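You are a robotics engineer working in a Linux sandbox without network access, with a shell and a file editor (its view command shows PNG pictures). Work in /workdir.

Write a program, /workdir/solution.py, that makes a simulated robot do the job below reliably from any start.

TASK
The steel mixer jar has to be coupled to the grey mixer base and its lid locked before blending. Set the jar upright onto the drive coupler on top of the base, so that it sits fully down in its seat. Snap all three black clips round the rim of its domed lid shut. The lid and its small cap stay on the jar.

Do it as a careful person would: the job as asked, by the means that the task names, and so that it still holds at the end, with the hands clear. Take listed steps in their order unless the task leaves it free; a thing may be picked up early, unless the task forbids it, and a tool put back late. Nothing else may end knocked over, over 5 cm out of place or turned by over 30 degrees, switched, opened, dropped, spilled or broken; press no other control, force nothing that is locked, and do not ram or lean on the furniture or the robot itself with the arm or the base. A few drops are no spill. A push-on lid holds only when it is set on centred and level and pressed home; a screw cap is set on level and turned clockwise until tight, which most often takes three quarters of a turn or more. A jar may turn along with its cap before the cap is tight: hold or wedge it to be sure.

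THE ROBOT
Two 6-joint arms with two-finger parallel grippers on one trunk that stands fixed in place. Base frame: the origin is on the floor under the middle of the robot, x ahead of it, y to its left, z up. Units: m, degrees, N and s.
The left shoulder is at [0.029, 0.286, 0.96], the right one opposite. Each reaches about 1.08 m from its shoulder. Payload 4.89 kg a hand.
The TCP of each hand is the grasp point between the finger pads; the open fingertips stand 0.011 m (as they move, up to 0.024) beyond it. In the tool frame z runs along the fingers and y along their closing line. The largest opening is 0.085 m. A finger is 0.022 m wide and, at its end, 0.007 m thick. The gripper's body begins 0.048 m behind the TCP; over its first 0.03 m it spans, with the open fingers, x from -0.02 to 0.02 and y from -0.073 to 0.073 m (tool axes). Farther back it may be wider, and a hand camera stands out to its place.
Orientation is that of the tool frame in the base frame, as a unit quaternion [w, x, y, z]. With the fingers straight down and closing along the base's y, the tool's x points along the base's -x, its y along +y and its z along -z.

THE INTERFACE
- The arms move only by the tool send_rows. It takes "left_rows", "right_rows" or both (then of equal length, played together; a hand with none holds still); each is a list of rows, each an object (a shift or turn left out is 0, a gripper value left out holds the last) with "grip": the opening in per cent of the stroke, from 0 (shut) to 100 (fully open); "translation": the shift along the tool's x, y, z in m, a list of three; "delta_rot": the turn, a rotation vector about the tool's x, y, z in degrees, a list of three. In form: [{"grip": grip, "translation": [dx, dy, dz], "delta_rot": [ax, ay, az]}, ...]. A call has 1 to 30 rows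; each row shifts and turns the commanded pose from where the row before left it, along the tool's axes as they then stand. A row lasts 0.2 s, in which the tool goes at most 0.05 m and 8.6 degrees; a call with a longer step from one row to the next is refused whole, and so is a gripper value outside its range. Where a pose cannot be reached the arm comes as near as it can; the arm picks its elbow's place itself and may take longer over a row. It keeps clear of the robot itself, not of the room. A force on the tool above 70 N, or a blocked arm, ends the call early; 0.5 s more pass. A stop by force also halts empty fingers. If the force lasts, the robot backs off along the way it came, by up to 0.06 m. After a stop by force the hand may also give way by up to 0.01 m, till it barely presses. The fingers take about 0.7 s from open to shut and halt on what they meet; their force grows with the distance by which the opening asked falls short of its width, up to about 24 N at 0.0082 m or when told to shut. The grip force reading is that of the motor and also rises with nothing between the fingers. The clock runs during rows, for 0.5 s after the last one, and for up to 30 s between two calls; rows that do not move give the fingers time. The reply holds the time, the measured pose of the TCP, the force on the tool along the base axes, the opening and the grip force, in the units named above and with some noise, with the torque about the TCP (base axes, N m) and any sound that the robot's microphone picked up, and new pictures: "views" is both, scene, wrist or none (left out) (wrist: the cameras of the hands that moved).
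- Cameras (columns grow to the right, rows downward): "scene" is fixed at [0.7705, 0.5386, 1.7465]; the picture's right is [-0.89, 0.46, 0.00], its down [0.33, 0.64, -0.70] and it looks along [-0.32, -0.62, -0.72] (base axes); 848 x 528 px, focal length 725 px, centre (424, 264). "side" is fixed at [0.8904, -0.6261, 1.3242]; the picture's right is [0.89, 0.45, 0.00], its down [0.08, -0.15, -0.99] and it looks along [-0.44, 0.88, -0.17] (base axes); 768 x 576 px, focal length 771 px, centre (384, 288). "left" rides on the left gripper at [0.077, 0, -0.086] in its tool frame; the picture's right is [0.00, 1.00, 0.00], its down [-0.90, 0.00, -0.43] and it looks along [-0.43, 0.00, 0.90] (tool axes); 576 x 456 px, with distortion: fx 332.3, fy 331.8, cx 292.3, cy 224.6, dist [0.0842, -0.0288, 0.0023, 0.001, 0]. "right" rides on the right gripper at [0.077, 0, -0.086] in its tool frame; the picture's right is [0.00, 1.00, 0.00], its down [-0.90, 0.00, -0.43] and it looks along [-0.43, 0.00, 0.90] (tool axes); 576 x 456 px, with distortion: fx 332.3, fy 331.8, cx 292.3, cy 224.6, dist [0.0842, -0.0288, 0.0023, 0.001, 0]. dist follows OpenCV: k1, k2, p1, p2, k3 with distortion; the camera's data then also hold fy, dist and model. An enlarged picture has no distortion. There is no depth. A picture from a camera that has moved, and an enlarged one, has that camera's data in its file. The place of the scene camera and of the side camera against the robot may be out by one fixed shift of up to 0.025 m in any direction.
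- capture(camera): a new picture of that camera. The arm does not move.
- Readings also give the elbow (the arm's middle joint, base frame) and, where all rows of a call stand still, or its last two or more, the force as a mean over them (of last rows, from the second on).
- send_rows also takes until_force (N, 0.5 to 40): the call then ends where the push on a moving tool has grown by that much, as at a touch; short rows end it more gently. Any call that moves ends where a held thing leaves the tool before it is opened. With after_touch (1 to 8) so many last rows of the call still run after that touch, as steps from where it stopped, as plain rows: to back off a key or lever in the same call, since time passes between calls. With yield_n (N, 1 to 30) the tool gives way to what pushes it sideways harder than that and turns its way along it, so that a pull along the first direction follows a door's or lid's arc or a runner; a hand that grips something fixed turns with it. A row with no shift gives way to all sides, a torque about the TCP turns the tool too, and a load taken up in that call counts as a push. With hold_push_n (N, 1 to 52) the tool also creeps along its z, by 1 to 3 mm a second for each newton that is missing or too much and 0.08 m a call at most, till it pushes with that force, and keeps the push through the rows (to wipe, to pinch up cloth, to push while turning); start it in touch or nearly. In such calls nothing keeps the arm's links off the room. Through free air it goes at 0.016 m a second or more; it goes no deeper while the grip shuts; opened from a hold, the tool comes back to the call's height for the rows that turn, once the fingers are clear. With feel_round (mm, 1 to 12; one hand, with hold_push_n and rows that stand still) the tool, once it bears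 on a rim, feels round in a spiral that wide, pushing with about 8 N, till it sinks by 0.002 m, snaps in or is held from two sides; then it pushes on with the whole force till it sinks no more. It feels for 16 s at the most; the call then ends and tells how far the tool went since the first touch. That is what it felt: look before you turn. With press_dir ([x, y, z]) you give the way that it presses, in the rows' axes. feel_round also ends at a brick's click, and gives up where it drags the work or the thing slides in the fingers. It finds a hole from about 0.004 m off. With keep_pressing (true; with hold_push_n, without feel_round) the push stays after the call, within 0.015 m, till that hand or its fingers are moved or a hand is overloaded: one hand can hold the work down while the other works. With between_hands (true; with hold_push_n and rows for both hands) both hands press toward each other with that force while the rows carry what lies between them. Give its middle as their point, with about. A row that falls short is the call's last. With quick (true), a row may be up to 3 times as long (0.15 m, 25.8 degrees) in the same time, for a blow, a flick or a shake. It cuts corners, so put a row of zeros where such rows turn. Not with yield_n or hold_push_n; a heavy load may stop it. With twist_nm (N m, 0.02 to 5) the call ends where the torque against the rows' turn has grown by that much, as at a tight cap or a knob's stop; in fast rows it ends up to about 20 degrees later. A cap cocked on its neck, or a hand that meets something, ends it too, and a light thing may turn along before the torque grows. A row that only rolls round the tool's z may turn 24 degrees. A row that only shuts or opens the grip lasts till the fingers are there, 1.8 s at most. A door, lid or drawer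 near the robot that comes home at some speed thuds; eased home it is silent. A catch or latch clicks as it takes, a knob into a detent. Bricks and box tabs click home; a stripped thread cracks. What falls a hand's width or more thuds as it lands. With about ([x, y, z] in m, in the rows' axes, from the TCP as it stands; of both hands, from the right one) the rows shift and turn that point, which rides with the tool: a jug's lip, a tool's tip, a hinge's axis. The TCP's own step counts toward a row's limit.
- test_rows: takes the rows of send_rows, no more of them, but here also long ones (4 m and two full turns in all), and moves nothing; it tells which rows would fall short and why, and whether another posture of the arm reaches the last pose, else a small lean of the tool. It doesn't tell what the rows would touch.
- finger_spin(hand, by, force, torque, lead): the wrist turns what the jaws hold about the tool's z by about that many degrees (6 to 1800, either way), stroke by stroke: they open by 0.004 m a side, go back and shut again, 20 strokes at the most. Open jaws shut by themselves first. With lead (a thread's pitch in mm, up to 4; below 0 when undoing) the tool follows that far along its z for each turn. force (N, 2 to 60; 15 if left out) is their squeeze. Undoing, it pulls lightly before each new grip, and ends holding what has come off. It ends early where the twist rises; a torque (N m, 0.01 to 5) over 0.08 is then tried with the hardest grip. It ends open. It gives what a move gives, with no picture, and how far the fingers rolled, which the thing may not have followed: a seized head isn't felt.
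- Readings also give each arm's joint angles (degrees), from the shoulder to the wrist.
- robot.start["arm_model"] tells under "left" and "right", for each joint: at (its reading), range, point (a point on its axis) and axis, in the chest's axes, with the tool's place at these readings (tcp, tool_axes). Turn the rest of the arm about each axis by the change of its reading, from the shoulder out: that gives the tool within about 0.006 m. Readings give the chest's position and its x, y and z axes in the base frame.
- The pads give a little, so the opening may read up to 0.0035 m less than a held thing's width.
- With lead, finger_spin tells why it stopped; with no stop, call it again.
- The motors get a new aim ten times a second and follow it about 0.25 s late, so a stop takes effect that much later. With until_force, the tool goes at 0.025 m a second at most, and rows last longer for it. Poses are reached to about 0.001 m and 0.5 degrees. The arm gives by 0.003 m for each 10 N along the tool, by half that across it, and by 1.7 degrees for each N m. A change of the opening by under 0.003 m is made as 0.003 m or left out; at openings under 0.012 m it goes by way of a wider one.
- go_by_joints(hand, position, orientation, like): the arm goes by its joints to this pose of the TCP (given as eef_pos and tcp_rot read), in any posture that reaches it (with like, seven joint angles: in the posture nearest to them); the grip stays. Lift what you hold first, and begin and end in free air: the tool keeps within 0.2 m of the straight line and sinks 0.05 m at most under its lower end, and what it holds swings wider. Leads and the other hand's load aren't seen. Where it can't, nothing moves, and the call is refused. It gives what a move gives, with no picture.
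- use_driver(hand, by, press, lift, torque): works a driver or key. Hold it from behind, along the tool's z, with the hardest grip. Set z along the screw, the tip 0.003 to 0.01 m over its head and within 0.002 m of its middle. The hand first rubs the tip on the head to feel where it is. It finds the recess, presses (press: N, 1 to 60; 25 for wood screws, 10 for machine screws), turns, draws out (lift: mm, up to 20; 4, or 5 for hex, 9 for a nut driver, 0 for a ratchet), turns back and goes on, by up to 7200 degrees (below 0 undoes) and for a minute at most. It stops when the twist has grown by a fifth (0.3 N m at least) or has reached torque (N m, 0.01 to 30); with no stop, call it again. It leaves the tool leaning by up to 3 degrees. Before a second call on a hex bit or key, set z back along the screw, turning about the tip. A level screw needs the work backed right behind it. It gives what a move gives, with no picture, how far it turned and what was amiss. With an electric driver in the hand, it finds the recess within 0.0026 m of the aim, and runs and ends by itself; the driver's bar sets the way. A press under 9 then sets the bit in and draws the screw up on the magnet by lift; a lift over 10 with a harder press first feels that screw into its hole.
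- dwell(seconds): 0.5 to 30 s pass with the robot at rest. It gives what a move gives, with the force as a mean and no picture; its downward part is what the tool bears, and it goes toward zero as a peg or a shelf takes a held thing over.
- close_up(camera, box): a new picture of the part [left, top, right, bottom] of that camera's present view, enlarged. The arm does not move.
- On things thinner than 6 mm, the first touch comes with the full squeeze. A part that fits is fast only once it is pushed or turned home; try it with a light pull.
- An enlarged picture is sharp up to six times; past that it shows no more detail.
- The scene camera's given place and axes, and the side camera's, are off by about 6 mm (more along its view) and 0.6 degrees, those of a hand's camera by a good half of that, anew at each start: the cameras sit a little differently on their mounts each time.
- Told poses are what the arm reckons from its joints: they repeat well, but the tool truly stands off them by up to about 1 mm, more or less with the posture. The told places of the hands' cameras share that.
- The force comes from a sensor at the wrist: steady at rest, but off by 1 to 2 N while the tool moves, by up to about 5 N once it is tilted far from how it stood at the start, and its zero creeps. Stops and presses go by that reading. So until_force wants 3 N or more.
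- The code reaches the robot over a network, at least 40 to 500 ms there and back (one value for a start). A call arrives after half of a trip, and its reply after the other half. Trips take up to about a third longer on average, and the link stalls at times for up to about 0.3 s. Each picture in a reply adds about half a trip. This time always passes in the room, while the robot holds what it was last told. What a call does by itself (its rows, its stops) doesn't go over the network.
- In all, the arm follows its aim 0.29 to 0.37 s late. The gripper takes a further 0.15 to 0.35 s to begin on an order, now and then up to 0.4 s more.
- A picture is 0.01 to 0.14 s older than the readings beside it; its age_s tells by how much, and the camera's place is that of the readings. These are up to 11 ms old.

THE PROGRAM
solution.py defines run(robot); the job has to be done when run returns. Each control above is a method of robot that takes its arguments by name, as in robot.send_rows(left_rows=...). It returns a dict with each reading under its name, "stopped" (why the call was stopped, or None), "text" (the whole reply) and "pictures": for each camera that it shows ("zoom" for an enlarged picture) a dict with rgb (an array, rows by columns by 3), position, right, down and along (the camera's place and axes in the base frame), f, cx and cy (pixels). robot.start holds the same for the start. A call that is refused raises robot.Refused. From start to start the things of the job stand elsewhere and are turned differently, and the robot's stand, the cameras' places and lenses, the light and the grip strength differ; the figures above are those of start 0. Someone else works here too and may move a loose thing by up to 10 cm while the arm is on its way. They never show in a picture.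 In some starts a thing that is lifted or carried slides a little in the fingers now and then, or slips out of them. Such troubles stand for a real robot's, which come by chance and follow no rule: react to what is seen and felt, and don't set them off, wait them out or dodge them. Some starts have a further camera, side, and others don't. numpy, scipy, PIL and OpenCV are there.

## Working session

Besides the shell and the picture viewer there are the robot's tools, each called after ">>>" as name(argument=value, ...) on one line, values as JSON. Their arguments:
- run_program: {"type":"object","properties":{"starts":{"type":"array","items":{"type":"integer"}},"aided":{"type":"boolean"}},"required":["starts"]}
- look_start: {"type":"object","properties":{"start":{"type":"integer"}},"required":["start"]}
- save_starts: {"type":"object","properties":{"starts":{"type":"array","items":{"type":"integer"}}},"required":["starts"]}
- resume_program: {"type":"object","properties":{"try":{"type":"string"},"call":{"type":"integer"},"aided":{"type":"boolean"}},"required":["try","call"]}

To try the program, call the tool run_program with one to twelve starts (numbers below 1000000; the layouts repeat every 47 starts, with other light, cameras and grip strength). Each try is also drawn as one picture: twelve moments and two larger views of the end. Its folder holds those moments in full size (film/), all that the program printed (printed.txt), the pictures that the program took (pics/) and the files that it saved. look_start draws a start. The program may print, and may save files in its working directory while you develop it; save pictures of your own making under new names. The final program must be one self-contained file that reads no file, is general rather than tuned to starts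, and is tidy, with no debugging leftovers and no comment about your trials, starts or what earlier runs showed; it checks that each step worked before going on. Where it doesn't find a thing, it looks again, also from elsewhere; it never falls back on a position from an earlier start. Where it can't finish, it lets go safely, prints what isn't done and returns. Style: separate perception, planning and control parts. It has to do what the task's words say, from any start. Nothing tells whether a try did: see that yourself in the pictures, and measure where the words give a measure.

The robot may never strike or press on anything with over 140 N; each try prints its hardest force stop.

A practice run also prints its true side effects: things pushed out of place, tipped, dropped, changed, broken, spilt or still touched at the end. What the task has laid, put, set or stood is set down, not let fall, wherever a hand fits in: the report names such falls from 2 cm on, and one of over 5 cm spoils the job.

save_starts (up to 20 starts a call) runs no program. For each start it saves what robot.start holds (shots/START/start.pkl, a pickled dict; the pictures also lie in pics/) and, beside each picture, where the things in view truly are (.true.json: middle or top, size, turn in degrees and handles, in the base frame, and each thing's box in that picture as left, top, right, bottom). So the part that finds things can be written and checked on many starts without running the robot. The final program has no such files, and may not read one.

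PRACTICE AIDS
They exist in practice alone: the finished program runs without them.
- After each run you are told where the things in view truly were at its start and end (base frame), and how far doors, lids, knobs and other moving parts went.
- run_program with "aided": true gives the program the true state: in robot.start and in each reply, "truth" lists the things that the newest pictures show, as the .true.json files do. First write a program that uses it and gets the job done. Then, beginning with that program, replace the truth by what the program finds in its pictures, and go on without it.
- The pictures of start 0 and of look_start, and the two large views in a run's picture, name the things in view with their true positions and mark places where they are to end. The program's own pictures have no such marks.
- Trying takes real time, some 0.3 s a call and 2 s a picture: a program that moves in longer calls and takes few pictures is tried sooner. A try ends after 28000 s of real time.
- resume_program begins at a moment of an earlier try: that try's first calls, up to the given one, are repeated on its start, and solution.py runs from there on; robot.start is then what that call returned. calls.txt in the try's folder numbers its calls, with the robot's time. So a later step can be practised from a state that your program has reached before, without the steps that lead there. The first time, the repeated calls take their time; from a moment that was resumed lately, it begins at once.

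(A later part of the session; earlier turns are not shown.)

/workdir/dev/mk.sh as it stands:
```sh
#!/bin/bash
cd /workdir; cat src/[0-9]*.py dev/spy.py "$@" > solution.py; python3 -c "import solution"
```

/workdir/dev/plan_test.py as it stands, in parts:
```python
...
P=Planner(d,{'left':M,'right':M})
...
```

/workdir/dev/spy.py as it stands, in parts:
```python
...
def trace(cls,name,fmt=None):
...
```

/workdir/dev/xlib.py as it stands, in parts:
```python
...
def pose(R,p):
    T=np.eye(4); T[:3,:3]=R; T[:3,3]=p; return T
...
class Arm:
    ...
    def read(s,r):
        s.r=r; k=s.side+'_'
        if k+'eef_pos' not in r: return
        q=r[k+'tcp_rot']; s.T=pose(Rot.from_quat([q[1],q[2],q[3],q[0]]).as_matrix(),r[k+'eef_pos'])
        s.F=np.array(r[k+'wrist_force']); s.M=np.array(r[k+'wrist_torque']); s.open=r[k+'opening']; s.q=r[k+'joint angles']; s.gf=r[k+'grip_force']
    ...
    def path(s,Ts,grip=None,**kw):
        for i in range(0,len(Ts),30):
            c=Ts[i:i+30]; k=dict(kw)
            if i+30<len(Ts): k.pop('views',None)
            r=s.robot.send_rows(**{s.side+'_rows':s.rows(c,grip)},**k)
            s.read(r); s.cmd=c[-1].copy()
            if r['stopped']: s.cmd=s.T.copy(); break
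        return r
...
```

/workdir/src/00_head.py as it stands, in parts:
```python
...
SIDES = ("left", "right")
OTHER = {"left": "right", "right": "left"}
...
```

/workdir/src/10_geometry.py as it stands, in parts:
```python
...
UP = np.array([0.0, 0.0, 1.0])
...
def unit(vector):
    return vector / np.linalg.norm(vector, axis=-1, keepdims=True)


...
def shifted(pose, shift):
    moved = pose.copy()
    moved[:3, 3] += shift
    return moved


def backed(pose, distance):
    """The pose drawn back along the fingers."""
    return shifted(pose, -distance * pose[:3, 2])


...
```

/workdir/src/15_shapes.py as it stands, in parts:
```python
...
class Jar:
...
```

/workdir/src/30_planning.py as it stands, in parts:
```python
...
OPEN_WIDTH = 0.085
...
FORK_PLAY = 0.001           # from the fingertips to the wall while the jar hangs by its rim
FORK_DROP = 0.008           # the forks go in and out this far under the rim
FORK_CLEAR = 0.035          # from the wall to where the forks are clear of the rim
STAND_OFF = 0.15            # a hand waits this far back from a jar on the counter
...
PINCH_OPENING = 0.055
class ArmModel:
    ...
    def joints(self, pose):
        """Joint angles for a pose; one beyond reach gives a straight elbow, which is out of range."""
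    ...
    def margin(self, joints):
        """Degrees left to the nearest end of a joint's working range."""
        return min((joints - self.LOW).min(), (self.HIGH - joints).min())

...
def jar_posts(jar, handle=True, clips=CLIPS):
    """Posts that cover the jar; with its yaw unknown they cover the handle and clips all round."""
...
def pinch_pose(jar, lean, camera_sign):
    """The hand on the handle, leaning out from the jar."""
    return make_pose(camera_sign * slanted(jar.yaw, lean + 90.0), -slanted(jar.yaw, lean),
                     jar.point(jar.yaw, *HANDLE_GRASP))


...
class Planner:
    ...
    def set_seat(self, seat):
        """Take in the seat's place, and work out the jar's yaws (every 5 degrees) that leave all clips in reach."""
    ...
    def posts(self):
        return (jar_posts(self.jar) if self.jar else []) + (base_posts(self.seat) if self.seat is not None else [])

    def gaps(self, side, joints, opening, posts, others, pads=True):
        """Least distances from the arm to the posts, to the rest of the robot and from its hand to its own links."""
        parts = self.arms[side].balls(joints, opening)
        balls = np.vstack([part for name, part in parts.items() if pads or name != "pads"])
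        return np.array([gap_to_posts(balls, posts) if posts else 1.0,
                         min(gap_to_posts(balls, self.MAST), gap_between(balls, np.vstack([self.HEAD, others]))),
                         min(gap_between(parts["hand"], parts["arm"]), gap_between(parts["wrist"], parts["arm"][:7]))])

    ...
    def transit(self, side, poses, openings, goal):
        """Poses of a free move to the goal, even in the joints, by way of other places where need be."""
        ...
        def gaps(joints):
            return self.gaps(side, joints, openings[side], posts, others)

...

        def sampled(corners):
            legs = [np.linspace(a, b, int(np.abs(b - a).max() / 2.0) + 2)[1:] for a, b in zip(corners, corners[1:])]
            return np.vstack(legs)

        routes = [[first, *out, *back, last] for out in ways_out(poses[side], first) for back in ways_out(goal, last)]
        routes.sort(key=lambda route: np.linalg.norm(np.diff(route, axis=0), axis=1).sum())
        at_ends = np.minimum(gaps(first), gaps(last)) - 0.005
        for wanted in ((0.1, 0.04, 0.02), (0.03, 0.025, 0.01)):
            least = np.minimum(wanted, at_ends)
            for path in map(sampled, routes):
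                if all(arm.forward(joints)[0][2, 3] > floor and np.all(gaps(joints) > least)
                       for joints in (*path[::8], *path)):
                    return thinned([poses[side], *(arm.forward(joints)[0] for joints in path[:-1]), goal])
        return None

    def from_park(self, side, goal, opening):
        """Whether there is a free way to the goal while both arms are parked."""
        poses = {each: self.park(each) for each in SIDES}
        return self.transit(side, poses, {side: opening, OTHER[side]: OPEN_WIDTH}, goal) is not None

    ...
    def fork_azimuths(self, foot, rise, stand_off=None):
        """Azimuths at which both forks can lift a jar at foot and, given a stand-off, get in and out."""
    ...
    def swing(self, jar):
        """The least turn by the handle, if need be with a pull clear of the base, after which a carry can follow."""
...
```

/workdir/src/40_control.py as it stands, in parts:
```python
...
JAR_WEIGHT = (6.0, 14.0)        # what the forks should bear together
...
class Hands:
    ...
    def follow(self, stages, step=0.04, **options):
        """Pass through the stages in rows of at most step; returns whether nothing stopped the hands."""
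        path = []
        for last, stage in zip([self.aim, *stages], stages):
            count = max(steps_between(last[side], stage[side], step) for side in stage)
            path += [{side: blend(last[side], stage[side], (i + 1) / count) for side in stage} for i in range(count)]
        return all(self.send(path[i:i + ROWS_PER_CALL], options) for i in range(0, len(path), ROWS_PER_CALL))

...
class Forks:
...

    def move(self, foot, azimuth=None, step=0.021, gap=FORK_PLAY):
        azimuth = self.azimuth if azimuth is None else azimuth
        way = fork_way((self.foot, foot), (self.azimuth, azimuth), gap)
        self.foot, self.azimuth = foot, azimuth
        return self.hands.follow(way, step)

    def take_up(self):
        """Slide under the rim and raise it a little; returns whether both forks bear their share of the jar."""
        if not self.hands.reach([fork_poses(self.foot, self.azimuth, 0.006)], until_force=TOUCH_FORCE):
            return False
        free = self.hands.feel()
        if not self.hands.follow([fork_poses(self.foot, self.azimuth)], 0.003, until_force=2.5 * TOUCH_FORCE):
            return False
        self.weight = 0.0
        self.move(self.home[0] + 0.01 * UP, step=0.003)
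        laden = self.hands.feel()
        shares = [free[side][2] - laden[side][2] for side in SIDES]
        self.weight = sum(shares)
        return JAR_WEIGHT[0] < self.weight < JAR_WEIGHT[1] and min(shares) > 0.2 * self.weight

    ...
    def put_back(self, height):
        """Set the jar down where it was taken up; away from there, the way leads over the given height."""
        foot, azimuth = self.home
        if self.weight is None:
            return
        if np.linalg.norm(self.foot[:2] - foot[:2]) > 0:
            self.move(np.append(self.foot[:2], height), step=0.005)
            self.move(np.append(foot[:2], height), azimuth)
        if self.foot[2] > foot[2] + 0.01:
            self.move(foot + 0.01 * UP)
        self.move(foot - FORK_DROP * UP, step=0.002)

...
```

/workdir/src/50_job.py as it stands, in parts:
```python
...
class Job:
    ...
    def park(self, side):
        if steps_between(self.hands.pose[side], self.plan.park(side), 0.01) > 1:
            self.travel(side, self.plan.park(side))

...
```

>>> run_program(starts=[25,24,22,27,29,20])

```text
start 25: the program ran to its end; ended at 354 s after 150 calls; force stops 0; side effects: none; picture: runs/024_start25/film.png
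truly, at the start (base frame, m): steel mixer jar middle [0.447, 0.003, 0.986], turned -173.0 degrees; mixer jar seat top [0.75, 0.2, 1.08], turned -90.0 degrees; lid clip middle [0.539, -0.021, 1.094], turned to 95.0 degrees (shut 0.0, open 95.0); lid clip middle [0.444, 0.083, 1.094], turned to 95.0 degrees (shut 0.0, open 95.0); lid clip middle [0.403, -0.048, 1.094], turned to 95.0 degrees (shut 0.0, open 95.0); small feed cap middle [0.463, 0.005, 1.165], turned -173.0 degrees; domed lid middle [0.463, 0.005, 1.111], turned -173.0 degrees; overload reset button middle [0.695, 0.139, 1.032], slid to -0.0 (shut 0.0, open 0.003); drive coupler middle [0.75, 0.2, 1.075], turned to -0.0 degrees (shut 0.0, open 360.0); speed dial middle [0.662, 0.153, 0.97], turned to 0.0 degrees (shut 0.0, open 120.0); ramekin middle [0.655, -0.195, 0.923], turned -90.0 degrees; peeled garlic clove middle [0.653, -0.097, 0.912], turned -104.0 degrees; peeled garlic clove middle [0.647, -0.076, 0.912], turned -167.0 degrees; peeled garlic clove middle [0.668, -0.101, 0.913], turned -41.0 degrees; lemon juice jug middle [0.665, -0.355, 0.94], turned 110.0 degrees; mixer grinder middle [0.75, 0.2, 0.998], turned -90.0 degrees
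truly, at the end (base frame, m): steel mixer jar middle [0.733, 0.204, 1.166], turned 165.0 degrees; mixer jar seat top [0.75, 0.2, 1.08], turned -90.0 degrees; lid clip middle [0.809, 0.148, 1.259], turned to -0.0 degrees (shut 0.0, open 95.0); lid clip middle [0.76, 0.28, 1.259], turned to -0.0 degrees (shut 0.0, open 95.0); lid clip middle [0.673, 0.173, 1.259], turned to -0.0 degrees (shut 0.0, open 95.0)
truly, parts that move: lid clip turns from 0 (shut) to 95 (open) degrees: 95 at the start, 95 to 95 on the way, 95 at the end; lid clip turns from 0 (shut) to 95 (open) degrees: 95 at the start, 95 to 95 on the way, 95 at the end; lid clip turns from 0 (shut) to 95 (open) degrees: 95 at the start, 95 to 95 on the way, 95 at the end; overload reset button slides from 0 (shut) to 3 (open) mm: -0 at the start, -0 to -0 on the way, -0 at the end; drive coupler turns from 0 (shut) to 360 (open) degrees: -0 at the start, -0.9 to 40 on the way, 40 at the end; speed dial turns from 0 (shut) to 120 (open) degrees: 0 at the start, 0 to 0 on the way, -0 at the end; lid clip turns from 0 (shut) to 95 (open) degrees: 95 at the start, 95 to 95 on the way, 95 at the end; lid clip turns from 0 (shut) to 95 (open) degrees: 95 at the start, 95 to 95 on the way, 95 at the end
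FAULT ('lip', 0.013, 0.004); spot_seat 0.71; spot_jar [473.   11.5 900. ] None; calibrate [ 749.6  199.5 1081.2]; measure_jar 0.66 [462.8   4.4 900.5] -172.5; take_up 107.5 True 10.5; measure_jar 0.63 [ 744.2  212.5 1086.4] -180.0; take_up 110.0 False 10.2; put_back ; measure_jar 0.63 [ 743.6  209.7 1087.8] -180.0; take_up 110.0 False 9.9; put_back ; measure_jar 0.66 [ 743.9  207.  1087.7] -179.5; take_up 110.0 False 10.5; put_back ; measure_jar 0.68 [ 744.8  205.9 1087.4] -179.5; take_up 110.0 True 10.0; lower 0.74; missed -49; lower 0.85; missed -55; lower 0.03; lower 0.07; lower 1.02; let_in True [-2.  3.]; measure_jar 0.65 [ 748.8  199.6 1080.8] 165.5; measure_jar 0.63 [ 748.1  199.1 1081.2] 165.5; open_clips set();

start 24: the program ran to its end; ended at 178 s after 58 calls; force stops 0; side effects: none; picture: runs/024_start24/film.png
truly, at the start (base frame, m): steel mixer jar middle [0.442, 0.039, 0.986], turned 27.0 degrees; mixer jar seat top [0.7, 0.1, 1.08], turned -90.0 degrees; lid clip middle [0.348, 0.031, 1.094], turned to 95.0 degrees (shut 0.0, open 95.0); lid clip middle [0.472, -0.035, 1.094], turned to 95.0 degrees (shut 0.0, open 95.0); lid clip middle [0.466, 0.102, 1.094], turned to 95.0 degrees (shut 0.0, open 95.0); small feed cap middle [0.428, 0.032, 1.165], turned 27.0 degrees; domed lid middle [0.428, 0.032, 1.111], turned 27.0 degrees; overload reset button middle [0.645, 0.039, 1.032], slid to -0.0 (shut 0.0, open 0.003)
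truly, at the end (base frame, m): steel mixer jar middle [0.709, 0.111, 1.166], turned 47.0 degrees; mixer jar seat top [0.7, 0.1, 1.08], turned -90.0 degrees; lid clip middle [0.623, 0.071, 1.259], turned to -0.0 degrees (shut 0.0, open 95.0); lid clip middle [0.763, 0.051, 1.259], turned to -0.0 degrees (shut 0.0, open 95.0); lid clip middle [0.711, 0.178, 1.259], turned to -0.0 degrees (shut 0.0, open 95.0)
truly, parts that move: lid clip turns from 0 (shut) to 95 (open) degrees: 95 at the start, 95 to 95 on the way, 95 at the end; lid clip turns from 0 (shut) to 95 (open) degrees: 95 at the start, 95 to 95 on the way, 95 at the end; lid clip turns from 0 (shut) to 95 (open) degrees: 95 at the start, 95 to 95 on the way, 95 at the end; overload reset button slides from 0 (shut) to 3 (open) mm: -0 at the start, -0 to -0 on the way, -0 at the end; drive coupler turns from 0 (shut) to 360 (open) degrees: -0 at the start, -9.6 to 3.2 on the way, -9.6 at the end; speed dial turns from 0 (shut) to 120 (open) degrees: 0 at the start, 0 to 0 on the way, -0 at the end; lid clip turns from 0 (shut) to 95 (open) degrees: 95 at the start, 95 to 95 on the way, 95 at the end; lid clip turns from 0 (shut) to 95 (open) degrees: 95 at the start, 95 to 95 on the way, 95 at the end
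FAULT ('lip', -0.004, -0.012); spot_seat 0.71; spot_jar [439.5  34.4 900. ] None; calibrate [ 700.2  100.1 1082.1]; measure_jar 0.65 [428.2  32.2 900.6] 27.0; take_up 95.0 True 10.7; measure_jar 0.67 [ 699.5   99.1 1081.4] 46.5; measure_jar 0.68 [ 698.4   98.7 1081.2] 46.5; open_clips set();

start 22: the program ran to its end; ended at 264 s after 95 calls; force stops 0; side effects: none; picture: runs/024_start22/film.png
truly, at the start (base frame, m): steel mixer jar middle [0.508, 0.072, 0.986], turned 8.0 degrees; mixer jar seat top [0.75, 0.15, 1.08], turned -90.0 degrees; lid clip middle [0.416, 0.094, 1.094], turned to 95.0 degrees (shut 0.0, open 95.0); lid clip middle [0.513, -0.008, 1.094], turned to 95.0 degrees (shut 0.0, open 95.0); lid clip middle [0.551, 0.125, 1.094], turned to 95.0 degrees (shut 0.0, open 95.0); small feed cap middle [0.492, 0.07, 1.165], turned 8.0 degrees; domed lid middle [0.492, 0.07, 1.111], turned 8.0 degrees
truly, at the end (base frame, m): steel mixer jar middle [0.764, 0.159, 1.166], turned 26.0 degrees; mixer jar seat top [0.75, 0.15, 1.08], turned -90.0 degrees; lid clip middle [0.669, 0.152, 1.259], turned to -0.0 degrees (shut 0.0, open 95.0); lid clip middle [0.792, 0.084, 1.259], turned to -0.0 degrees (shut 0.0, open 95.0); lid clip middle [0.789, 0.222, 1.259], turned to -0.0 degrees (shut 0.0, open 95.0)
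truly, parts that move: lid clip turns from 0 (shut) to 95 (open) degrees: 95 at the start, 95 to 95 on the way, 95 at the end; lid clip turns from 0 (shut) to 95 (open) degrees: 95 at the start, 95 to 95 on the way, 95 at the end; lid clip turns from 0 (shut) to 95 (open) degrees: 95 at the start, 95 to 95 on the way, 95 at the end; drive coupler turns from 0 (shut) to 360 (open) degrees: -0 at the start, -6.5 to 2.9 on the way, -0.6 at the end; overload reset button slides from 0 (shut) to 3 (open) mm: -0 at the start, -0 to -0 on the way, -0 at the end; speed dial turns from 0 (shut) to 120 (open) degrees: 0 at the start, 0 to 0 on the way, 0 at the end; lid clip turns from 0 (shut) to 95 (open) degrees: 95 at the start, 95 to 95 on the way, 95 at the end; lid clip turns from 0 (shut) to 95 (open) degrees: 95 at the start, 95 to 95 on the way, 95 at the end
FAULT ('yaw', 12); spot_seat 0.70; spot_jar [485.5  73.5 900. ] None; calibrate [ 749.8  149.7 1080.2]; measure_jar 0.72 [491.8  70.3 899.9] 8.0; take_up 92.5 True 10.2; lower 0.04; lower -0.02; lower 0.94; let_in True [0. 0.]; measure_jar 0.67 [ 750.3  148.5 1080.1] 10.0; take_up 82.5 True 10.0; lower 0.01; lower 0.02; lower 0.91; let_in True [0. 0.]; measure_jar 0.68 [ 749.2  150.5 1080.2] 25.0; measure_jar 0.70 [ 749.8  150.8 1080.2] 25.5; open_clips set();

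start 27: the program ran to its end; ended at 265 s after 100 calls; force stops 0; side effects: none; picture: runs/024_start27/film.png
truly, at the start (base frame, m): steel mixer jar middle [0.544, -0.006, 0.986], turned -102.0 degrees; mixer jar seat top [0.8, 0.15, 1.08], turned -90.0 degrees; lid clip middle [0.596, 0.073, 1.094], turned to 95.0 degrees (shut 0.0, open 95.0); lid clip middle [0.467, 0.017, 1.094], turned to 95.0 degrees (shut 0.0, open 95.0); lid clip middle [0.578, -0.064, 1.094], turned to 95.0 degrees (shut 0.0, open 95.0); small feed cap middle [0.547, 0.01, 1.165], turned -102.0 degrees; domed lid middle [0.547, 0.01, 1.111], turned -102.0 degrees; overload reset button middle [0.746, 0.089, 1.032], slid to -0.0 (shut 0.0, open 0.003); drive coupler middle [0.8, 0.15, 1.075], turned to -0.0 degrees (shut 0.0, open 360.0); speed dial middle [0.712, 0.103, 0.97], turned to 0.0 degrees (shut 0.0, open 120.0)
truly, at the end (base frame, m): steel mixer jar middle [0.791, 0.164, 1.166], turned 121.0 degrees; mixer jar seat top [0.8, 0.15, 1.08], turned -90.0 degrees; lid clip middle [0.807, 0.07, 1.259], turned to -0.0 degrees (shut 0.0, open 95.0); lid clip middle [0.863, 0.199, 1.259], turned to -0.0 degrees (shut 0.0, open 95.0); lid clip middle [0.726, 0.183, 1.259], turned to -0.0 degrees (shut 0.0, open 95.0)
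truly, parts that move: lid clip turns from 0 (shut) to 95 (open) degrees: 95 at the start, 95 to 95 on the way, 95 at the end; lid clip turns from 0 (shut) to 95 (open) degrees: 95 at the start, 95 to 95 on the way, 95 at the end; lid clip turns from 0 (shut) to 95 (open) degrees: 95 at the start, 95 to 95 on the way, 95 at the end; overload reset button slides from 0 (shut) to 3 (open) mm: -0 at the start, -0 to -0 on the way, -0 at the end; drive coupler turns from 0 (shut) to 360 (open) degrees: -0 at the start, -0 to 55.2 on the way, 52.6 at the end; speed dial turns from 0 (shut) to 120 (open) degrees: 0 at the start, 0 to 0 on the way, 0 at the end; lid clip turns from 0 (shut) to 95 (open) degrees: 95 at the start, 95 to 95 on the way, 95 at the end; lid clip turns from 0 (shut) to 95 (open) degrees: 95 at the start, 95 to 95 on the way, 95 at the end
FAULT ('yaw', 40); spot_seat 0.66; spot_jar [549.6  35.1 900. ] None; calibrate [ 800.4  149.9 1079.9]; measure_jar 0.65 [546.6  10.2 899.8] -102.0; measure_jar 0.71 [547.1   9.5 899.9] -102.0; turn_jar right -90; measure_jar 0.70 [549.1  10.1 899.7] 168.5; take_up 102.5 True 10.0; lower 0.03; lower 0.04; lower 0.88; let_in True [0. 0.]; measure_jar 0.70 [ 801.7  150.1 1079.9] 161.5; turn_jar left -40; measure_jar 0.69 [ 801.5  151.  1080.4] 120.5; measure_jar 0.66 [ 800.7  149.5 1080.5] 120.5; open_clips set();

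start 29: the program ran to its end; ended at 67 s after 28 calls; force stops 0; side effects: none; picture: runs/024_start29/film.png
truly, at the start (base frame, m): steel mixer jar middle [0.453, -0.05, 0.986], turned 60.0 degrees; mixer jar seat top [0.75, 0.15, 1.08], turned -90.0 degrees; lid clip middle [0.378, -0.109, 1.094], turned to 95.0 degrees (shut 0.0, open 95.0); lid clip middle [0.518, -0.096, 1.094], turned to 95.0 degrees (shut 0.0, open 95.0); lid clip middle [0.439, 0.016, 1.094], turned to 95.0 degrees (shut 0.0, open 95.0); small feed cap middle [0.445, -0.064, 1.165], turned 60.0 degrees; domed lid middle [0.445, -0.064, 1.111], turned 60.0 degrees; overload reset button middle [0.696, 0.089, 1.032], slid to -0.0 (shut 0.0, open 0.003); speed dial middle [0.662, 0.103, 0.97], turned to 0.0 degrees (shut 0.0, open 120.0); drive coupler middle [0.75, 0.15, 1.075], turned to -0.0 degrees (shut 0.0, open 360.0)
truly, at the end (base frame, m): steel mixer jar middle [0.453, -0.05, 0.986], turned 60.0 degrees; mixer jar seat top [0.75, 0.15, 1.08], turned -90.0 degrees; lid clip middle [0.378, -0.109, 1.094], turned to 95.0 degrees (shut 0.0, open 95.0); lid clip middle [0.518, -0.096, 1.094], turned to 95.0 degrees (shut 0.0, open 95.0); lid clip middle [0.439, 0.016, 1.094], turned to 95.0 degrees (shut 0.0, open 95.0)
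truly, parts that move: lid clip turns from 0 (shut) to 95 (open) degrees: 95 at the start, 95 to 95 on the way, 95 at the end; lid clip turns from 0 (shut) to 95 (open) degrees: 95 at the start, 95 to 95 on the way, 95 at the end; lid clip turns from 0 (shut) to 95 (open) degrees: 95 at the start, 95 to 95 on the way, 95 at the end; overload reset button slides from 0 (shut) to 3 (open) mm: -0 at the start, -0 to -0 on the way, -0 at the end; speed dial turns from 0 (shut) to 120 (open) degrees: 0 at the start, 0 to 0 on the way, 0 at the end; drive coupler turns from 0 (shut) to 360 (open) degrees: -0 at the start, -0 to -0 on the way, -0 at the end
FAULT ('nojar',); spot_seat 0.65; calibrate [ 750.2  150.9 1079.8]; Not done: the jar is not in its seat, and the clips are not all shut (the jar was not found standing upright).

start 20: the program ran to its end; ended at 256 s after 89 calls; force stops 0; side effects: none; picture: runs/024_start20/film.png
truly, at the start (base frame, m): steel mixer jar middle [0.49, -0.063, 0.986], turned -82.0 degrees; mixer jar seat top [0.75, 0.1, 1.08], turned -90.0 degrees; lid clip middle [0.513, 0.029, 1.094], turned to 95.0 degrees (shut 0.0, open 95.0); lid clip middle [0.41, -0.067, 1.094], turned to 95.0 degrees (shut 0.0, open 95.0); lid clip middle [0.542, -0.106, 1.094], turned to 95.0 degrees (shut 0.0, open 95.0); small feed cap middle [0.488, -0.047, 1.165], turned -82.0 degrees; domed lid middle [0.488, -0.047, 1.111], turned -82.0 degrees; overload reset button middle [0.695, 0.039, 1.032], slid to -0.0 (shut 0.0, open 0.003); speed dial middle [0.662, 0.053, 0.97], turned to 0.0 degrees (shut 0.0, open 120.0); drive coupler middle [0.75, 0.1, 1.075], turned to -0.0 degrees (shut 0.0, open 360.0)
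truly, at the end (base frame, m): steel mixer jar middle [0.766, 0.101, 1.166], turned -1.0 degrees; mixer jar seat top [0.75, 0.1, 1.08], turned -90.0 degrees; lid clip middle [0.678, 0.138, 1.259], turned to -0.0 degrees (shut 0.0, open 95.0); lid clip middle [0.757, 0.021, 1.259], turned to -0.0 degrees (shut 0.0, open 95.0); lid clip middle [0.817, 0.145, 1.259], turned to -0.0 degrees (shut 0.0, open 95.0)
truly, parts that move: lid clip turns from 0 (shut) to 95 (open) degrees: 95 at the start, 95 to 95 on the way, 95 at the end; lid clip turns from 0 (shut) to 95 (open) degrees: 95 at the start, 95 to 95 on the way, 95 at the end; lid clip turns from 0 (shut) to 95 (open) degrees: 95 at the start, 95 to 95 on the way, 95 at the end; overload reset button slides from 0 (shut) to 3 (open) mm: -0 at the start, -0 to -0 on the way, -0 at the end; speed dial turns from 0 (shut) to 120 (open) degrees: 0 at the start, 0 to 0 on the way, 0 at the end; drive coupler turns from 0 (shut) to 360 (open) degrees: -0 at the start, -3.3 to 37.4 on the way, 25.6 at the end; lid clip turns from 0 (shut) to 95 (open) degrees: 95 at the start, 95 to 95 on the way, 95 at the end; lid clip turns from 0 (shut) to 95 (open) degrees: 95 at the start, 95 to 95 on the way, 95 at the end
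FAULT ('noscene',); spot_seat 0.58; spot_jar [489.8 -43.2 900. ] None; calibrate [ 749.9  101.2 1081.4]; measure_jar 0.65 [488.1 -46.4 901. ] -82.0; turn_jar right 65; measure_jar 0.67 [490.6 -43.5 901.1] -18.0; take_up 85.0 True 9.4; lower 0.03; lower 1.00; ratchet ; lower 0.08; lower 0.98; let_in True [0. 0.]; measure_jar 0.69 [ 750.8  100.7 1081. ] -2.0; measure_jar 0.65 [ 750.3  102.  1081.2] -1.5; open_clips set();
```

```bash
cd /workdir; python3 - <<'E'
p='src/40_control.py'; s=open(p).read()
s=s.replace("self.move(self.home[0] + 0.01 * UP, step=0.003)","self.move(self.home[0] + 0.015 * UP, step=0.003)")
open(p,'w').write(s)
E
cat dev/plan_mc.py; tail -5 dev/mc1.txt dev/mc2.txt
```

```text
import sys
from plan_test import *
rng=np.random.default_rng(int(sys.argv[1])); N=int(sys.argv[2])
def sim(seat,jar):
    pose={s:P.park(s) for s in SIDES}; op={s:OPEN_WIDTH for s in SIDES}; log=[]; rows=0
    def go(side,goal,tag):
        nonlocal rows
        if goal is None: raise Unfinished('no goal '+tag)
        path=P.transit(side,pose,op,goal)
        if path is None: raise Unfinished('no path '+tag)
        pose[side]=goal; rows+=len(path)
    def bring(side,goal,tag):
        go(OTHER[side],P.park(OTHER[side]),'park before '+tag); go(side,goal,tag)
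    P.jar=jar
    for k in range(5):
        bring('left',P.viewpoint('left',P.jar.foot+RIM_TOP*UP,0.3),'view')
        c=P.carries(P.jar.foot)(P.jar.yaw)
        if c: break
        sw=P.swing(P.jar)
        if sw is None: raise Unfinished('no swing')
        log.append('%s%d/%d'%(sw.side[0],sw.result.yaw-P.jar.yaw,1000*np.linalg.norm(sw.result.foot-P.jar.foot)))
        op[sw.side]=PINCH_OPENING; bring(sw.side,backed(sw.poses[0],STAND_OFF),'pinch'); pose[sw.side]=backed(sw.poses[-1],STAND_OFF); P.jar=sw.result; op[sw.side]=OPEN_WIDTH
    else: raise Unfinished('loop '+str(log))
    st=fork_stand_off(P.jar.foot,c.take,c.stand_off)
    for s in SIDES: go(s,st[s],'fork'+s)
    high=seat+CARRY_HEIGHT*UP
    way=fork_way(np.append(P.jar.foot[:2],high[2]),high,(c.take,c.put))
    m=min(P.arms[s].margin(P.arms[s].joints(w[s])) for w in way for s in SIDES)
    if m<0: log.append('margin%d'%m)
    pose.update(fork_stand_off(seat,c.put,STAND_OFF_ON_BASE)); P.jar=Jar(seat,P.jar.yaw+c.put-c.take+rng.uniform(-5,5))
    bring('left',P.viewpoint('left',seat+RIM_TOP*UP,0.3),'seated view')
    for i in range(3):
        pr=P.press_clip(P.jar,i)
        if pr is None: raise Unfinished('no press')
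        op[pr[0]]=0; bring(pr[0],pr[1][0],'press'); pose[pr[0]]=pr[1][-1]
    bring('left',P.viewpoint('left',seat+RIM_TOP*UP,0.3),'last view'); go('left',P.park('left'),'end')
    return log,c.take,c.put,rows
for seat in ([0.8,0.2,1.08],[0.8,0.1,1.08],[0.7,0.1,1.08],[0.7,0.2,1.08]):
    P.jar=None; P.set_seat(np.array(seat)); print(seat,P.twist_range(95),P.fork_azimuths(P.seat,SEAT_DEPTH)[[0,-1]])
    for n in range(N):
        xy=np.array([seat[0]-rng.uniform(0.245,0.345),rng.uniform(-0.25,0.2)])
        if rng.random()<0.5: xy+=rng.uniform(0.04,0.1)*radial(rng.uniform(0,360))[:2]
        if xy[0]<seat[0]-0.37 or np.linalg.norm(xy-seat[:2])<0.19: continue
        jar=Jar(np.array([*xy,0.9]),rng.uniform(-180,180)); t=time.time()
        try: r=sim(P.seat,jar)
        except Unfinished as e: r='FAIL %s'%e
        print('  ',(xy*100).round(1),round(jar.yaw),str(r).replace('np.float64',''),round(time.time()-t,1),flush=True)tail: option used in invalid context -- 5
```

```bash
cd /workdir/dev; cat plan_test.py | head -20; sed -i 's|way=fork_way(np.append(P.jar.foot\[:2\],high\[2\]),high,(c.take,c.put))|way=fork_way((np.append(P.jar.foot[:2],high[2]),high),(c.take,c.put),FORK_PLAY)|; s|if rng.random()<0.5: xy+=|if rng.random()<0.85: xy+=|' plan_mc.py; (timeout 560 python3 plan_mc.py 11 22 > mc1.txt 2>&1 &) ; timeout 560 python3 plan_mc.py 12 22 > mc2.txt 2>&1; sleep 10; cat mc1.txt mc2.txt | wc -l; grep -hE "FAIL|margin|Error|^\[" mc1.txt mc2.txt
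```

```text
import pickle,time,json,glob
exec(''.join(open(f).read() for f in sorted(glob.glob('/workdir/src/[0-3]*.py'))))
np.set_printoptions(precision=1,suppress=True,linewidth=150)
d=pickle.load(open('/workdir/shots/0/start.pkl','rb'))
M=make_pose([0,1,0],unit(np.array([-0.4316,0,0.902])),[0.077,0,-0.086])
P=Planner(d,{'left':M,'right':M})
if __name__=='__main__':
    for s in SIDES:
        T=make_pose(unit(np.array([-1,0.3,0])),-UP,[0.5,0.1,1.3]); print(np.abs(P.arms[s].forward(P.arms[s].joints(T))[0]-T).max(), P.arms[s].joints(P.park(s)))
    for seat in ([0.8,0.2,1.08],[0.8,0.1,1.08],[0.7,0.1,1.08],[0.7,0.2,1.08]):
        P.seat=np.array(seat); t=time.time(); w=P.workable_yaws(); print(seat,'workable',(np.where(w)[0]*5).tolist(),time.time()-t)
        print('   puts',P.fork_azimuths(P.seat,CARRY_HEIGHT,0.01)[[0,-1]])
        for xy in ([seat[0]-0.34,0.2],[seat[0]-0.33,-0.25],[seat[0]-0.25,0.0],[seat[0]-0.17,seat[1]-0.1]):
            res=[]
            for yaw in range(0,360,20):
                jar=Jar(np.array([*xy,0.9]),float(yaw)); c=P.carry(jar,w)
                if c is None: res.append('X'); continue
                if c[0]==0: res.append('0'); continue
                sw=P.swing(jar,c[0]); res.append('%d%s'%(c[0],'!' if sw is None else sw[0][0]+('' if len(sw[1])==int(abs(c[0])/3)+2 else '~')))
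            print('   ',np.array(xy)*100,P.fork_azimuths(jar.foot,0.216,STAND_OFF)[::max(1,len(P.fork_azimuths(jar.foot,0.216,STAND_OFF))-1)],' '.join(res))
168
[0.8, 0.2, 1.08] (np.float64(87.5), np.float64(105.0)) [ 87.5 105. ]
[0.8, 0.1, 1.08] (np.float64(85.0), np.float64(107.5)) [ 85.  107.5]
[0.7, 0.1, 1.08] (np.float64(82.5), np.float64(107.5)) [ 70. 120.]
[0.7, 0.2, 1.08] (np.float64(82.5), np.float64(107.5)) [ 72.5 117.5]
   [39.2  7.8] -102 FAIL no path park before view 0.8
   [38.6 11.9] -141 FAIL no path park before view 0.8
[0.8, 0.2, 1.08] (np.float64(87.5), np.float64(105.0)) [ 87.5 105. ]
[0.8, 0.1, 1.08] (np.float64(85.0), np.float64(107.5)) [ 85.  107.5]
[0.7, 0.1, 1.08] (np.float64(82.5), np.float64(107.5)) [ 70. 120.]
   [34.7 24.5] 141 FAIL no swing 1.7
   [ 38.9 -27.1] -123 FAIL no swing 1.9
   [ 33.7 -29.5] -131 FAIL no swing 1.8
[0.7, 0.2, 1.08] (np.float64(82.5), np.float64(107.5)) [ 72.5 117.5]
```

```bash
cd /workdir/dev; cat > t23.py <<'E'
from plan_test import *
for seat,cases in (([0.7,0.2,1.08],[(0.392,0.078,-102),(0.386,0.119,-141)]),([0.7,0.1,1.08],[(0.347,0.245,141),(0.389,-0.271,-123),(0.337,-0.295,-131)])):
    P.jar=None; P.set_seat(np.array(seat))
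    for x,y,yaw in cases:
        jar=P.jar=Jar(np.array([x,y,0.9]),float(yaw)); print(x,y,yaw,'takes',P.fork_azimuths(jar.foot,0.216,STAND_OFF)[::4],P.fork_azimuths(jar.foot,0.216,0.07)[::4])
        sw=P.swing(jar)
        if sw:
            s=sw.side; print('  swing',s,sw.result,[P.arms[s].joints(backed(p,STAND_OFF)) for p in (sw.poses[0],sw.poses[-1])])
            P.jar=sw.result; end=backed(sw.poses[-1],STAND_OFF)
            for op in (PINCH_OPENING,OPEN_WIDTH):
                print('   ',op,P.gaps(s,P.arms[s].joints(end),op,P.posts(),P.parked[OTHER[s]])*1000,P.from_park(s,end,op),P.transit(s,{s:end,OTHER[s]:P.park(OTHER[s])},{s:op,OTHER[s]:OPEN_WIDTH},P.park(s)) is not None)
        else:
            for lean in (5,15,25,35,50,70):
                for s,arm in P.arms.items():
                    for cs in (1,-1):
                        p=pinch_pose(jar,float(lean),cs); path=[backed(p,STAND_OFF),p]
                        m=[arm.margin(arm.joints(q)) for q in path]
                        if min(m)>0: print('   ',lean,s,cs,np.array(m),[P.gaps(s,arm.joints(q),PINCH_OPENING,jar_posts(jar,handle=False),P.parked[OTHER[s]],False)*1000 for q in path],P.from_park(s,path[0],PINCH_OPENING))
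E
python3 t23.py
```

```text
0.392 0.078 -102 takes [ 80.  90. 100.] [ 80.  90. 100.]
  swing right Jar(foot=array([0.4, 0.1, 0.9]), yaw=np.float64(-177.0)) [array([ 19. , -20.7, 109.3, 102.1,  68.8, -56.4]), array([ 66.3,  -2.7,  94.8, 104. , 112.2,  61. ])]
    0.055 [82.9 58.2 65.6] True True
    0.085 [88.5 58.2 65.6] False False
0.386 0.119 -141 takes [77.5 87.5 97.5] [ 72.5  82.5  92.5 102.5]
  swing right Jar(foot=array([0.4, 0.1, 0.9]), yaw=np.float64(-176.0)) [array([ 52.1, -15.9, 108.8, 117.3,  95.5,  11.9]), array([ 68.6,   2.2,  89.8, 103.3, 112.4,  62.3])]
    0.055 [82.9 43.7 65.4] True True
    0.085 [88.5 43.7 65.4] False False
0.347 0.245 141 takes [ 85.  95. 105.] [ 85.  95. 105.]
    5 left 1 [39.4 20.6] [array([ 84.9, 124.3,  64.1]), array([-14.3, 138.7,  64.2])] True
    5 left -1 [39.4 20.6] [array([ 83. , 124.3,  64.1]), array([-29.2, 138.7,  64.2])] True
    5 right 1 [ 1.9 40.1] [array([84.9, -3.3, 66.3]), array([-14.3,  -9. ,  66.4])] False
    5 right -1 [ 1.9 40.1] [array([83. , -3.3, 66.3]), array([-29.2,  -9. ,  66.4])] False
    15 left 1 [24.4 17.5] [array([ 52.2, -58.4,  61.4]), array([ 3.6, 73. , 61.8])] True
    15 left -1 [24.4 17.5] [array([ 52.2, -58.4,  61.4]), array([-16.7,  73. ,  61.8])] True
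    25 left 1 [21.1  9.7] [array([ 6.4, -4.9, 60. ]), array([  9.1, -86.6,  44.9])] True
    25 left -1 [21.1  9.7] [array([ 6.4, -4.9, 60. ]), array([  3.9, -86.6,  45.8])] True
    35 left -1 [19.   5.8] [array([-71.5, 248.7,  63.3]), array([ -7. , -72.9,  42.1])] True
0.389 -0.271 -123 takes [ 72.5  82.5  92.5 102.5] [ 75.  85.  95. 105.]
    5 right 1 [46.8 24. ] [array([84.9, 85.7, 63.9]), array([-14.3,  97.8,  63.9])] True
    5 right -1 [46.8 24. ] [array([83. , 85.7, 63.9]), array([-29.2,  97.8,  63.9])] True
    15 right 1 [42.2 21.5] [array([100.2,  11.4,  61.5]), array([ 3.6, 44.6, 61.4])] True
    15 right -1 [42.2 21.5] [array([100.2,  11.4,  61.5]), array([-16.7,  44.6,  61.4])] True
    25 right 1 [38.6 19.6] [array([84.4, 27.1, 59.9]), array([  9.1, -10. ,  59.1])] True
    25 right -1 [38.6 19.6] [array([84.4, 27.1, 59.9]), array([  3.9, -10. ,  59.1])] True
    35 right 1 [23.1 18.6] [array([64.8, 37.1, 59.7]), array([ 13.6, -20.7,  57.4])] True
    35 right -1 [38.7 18.6] [array([64.8, 37.1, 59.7]), array([ 13.6, -20.7,  57.4])] True
    50 right 1 [ 5.1 17.3] [array([ 39.7, 111.4,  53.9]), array([19.2, -1.6, 43. ])] True
    50 right -1 [35.7 17.3] [array([ 39.7, 111.4,  53.9]), array([19.2, -1.6, 43. ])] True
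    70 right -1 [26. 13.] [array([ 66.4, 176.3,   0. ]), array([24.3, 57.6,  4.8])] True
0.337 -0.295 -131 takes [85. 95.] [85. 95.]
    5 right 1 [37.3 20.7] [array([52.8,  8.7, 63.9]), array([-14.3,  29.1,  63.9])] True
    5 right -1 [37.3 20.7] [array([52.8,  8.7, 63.9]), array([-29.2,  29.1,  63.9])] True
    15 right 1 [28.8 20. ] [array([ 21.8, -19.3,  62.1]), array([  3.6, -68. ,  43.6])] True
    15 right -1 [28.8 20. ] [array([ 21.8, -19.3,  62.1]), array([-16.7, -68. ,  43.6])] True
    25 right -1 [23.4 17. ] [array([-88.5, 231.8,  64.7]), array([  3.9, -51.3,  14.8])] True
    35 right -1 [ 9.  10.5] [array([-56.6, 268.6,  50.6]), array([-77. , 199.3, -11.6])] True
    50 right -1 [15.8 11.4] [array([-41. , 294.3,  39.2]), array([-101.9,  298.7,  -24.9])] True
    70 right -1 [17.   9.8] [array([ 29.9, 254.4,  -4.8]), array([-75.3, 314. , -61.9])] False
```

```bash
cd /workdir; python3 - <<'E'
p='src/30_planning.py'; s=open(p).read()
s=s.replace("for wanted in ((0.1, 0.04, 0.02), (0.03, 0.025, 0.01)):","for wanted in ((0.1, 0.04, 0.02), (0.03, 0.025, 0.01), (0.015, 0.01, 0.005)):")
open(p,'w').write(s)
p='src/40_control.py'; s=open(p).read()
s=s.replace("def move(self, foot, azimuth=None, step=0.021, gap=FORK_PLAY):","def move(self, foot, azimuth=None, step=0.021, gap=FORK_PLAY, **options):")
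s=s.replace("return self.hands.follow(way, step)","return self.hands.follow(way, step, **options)")
old=s[s.index("        if self.foot[2] > foot[2] + 0.01:"):]
new='''        self.move(foot - FORK_DROP * UP, step=0.003, until_force=JAR_WEIGHT[1])

    def draw_out(self, stand_off):
        """Go level till the forks are clear of the rim, then back along the fingers."""
        poses = {side: self.hands.aim[side] for side in SIDES}
        clear = {side: shifted(pose, FORK_CLEAR * unit(pose[:3, 2] * [-1, -1, 0])) for side, pose in poses.items()}
        self.hands.follow([clear], 0.01)
        self.hands.follow([{side: backed(pose, stand_off) for side, pose in clear.items()}], 0.03)
'''
s=s.replace(old,new)
open(p,'w').write(s)
E
awk 'length>120{print FILENAME": "FNR}' src/*.py; sed -n '/def put_back/,$p' src/40_control.py
cat > dev/f1.py <<'E'

FAULTS={25:('lip',0.013,0.004),24:('seat',0.0,-0.02),22:('jar',1,0.0,-0.012),26:('jar',1,0.03,0.03),21:('jar',2,-0.014,0.0)}
trace(Forks,'lower',lambda a,r:'%.2f'%r[0])
E
bash dev/mk.sh dev/table.py dev/f1.py dev/faults.py
```

```text
    def put_back(self, height):
        """Set the jar down where it was taken up; away from there, the way leads over the given height."""
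        foot, azimuth = self.home
        if self.weight is None:
            return
        if np.linalg.norm(self.foot[:2] - foot[:2]) > 0:
            self.move(np.append(self.foot[:2], height), step=0.005)
            self.move(np.append(foot[:2], height), azimuth)
        self.move(foot - FORK_DROP * UP, step=0.003, until_force=JAR_WEIGHT[1])

    def draw_out(self, stand_off):
        """Go level till the forks are clear of the rim, then back along the fingers."""
        poses = {side: self.hands.aim[side] for side in SIDES}
        clear = {side: shifted(pose, FORK_CLEAR * unit(pose[:3, 2] * [-1, -1, 0])) for side, pose in poses.items()}
        self.hands.follow([clear], 0.01)
        self.hands.follow([{side: backed(pose, stand_off) for side, pose in clear.items()}], 0.03)
```

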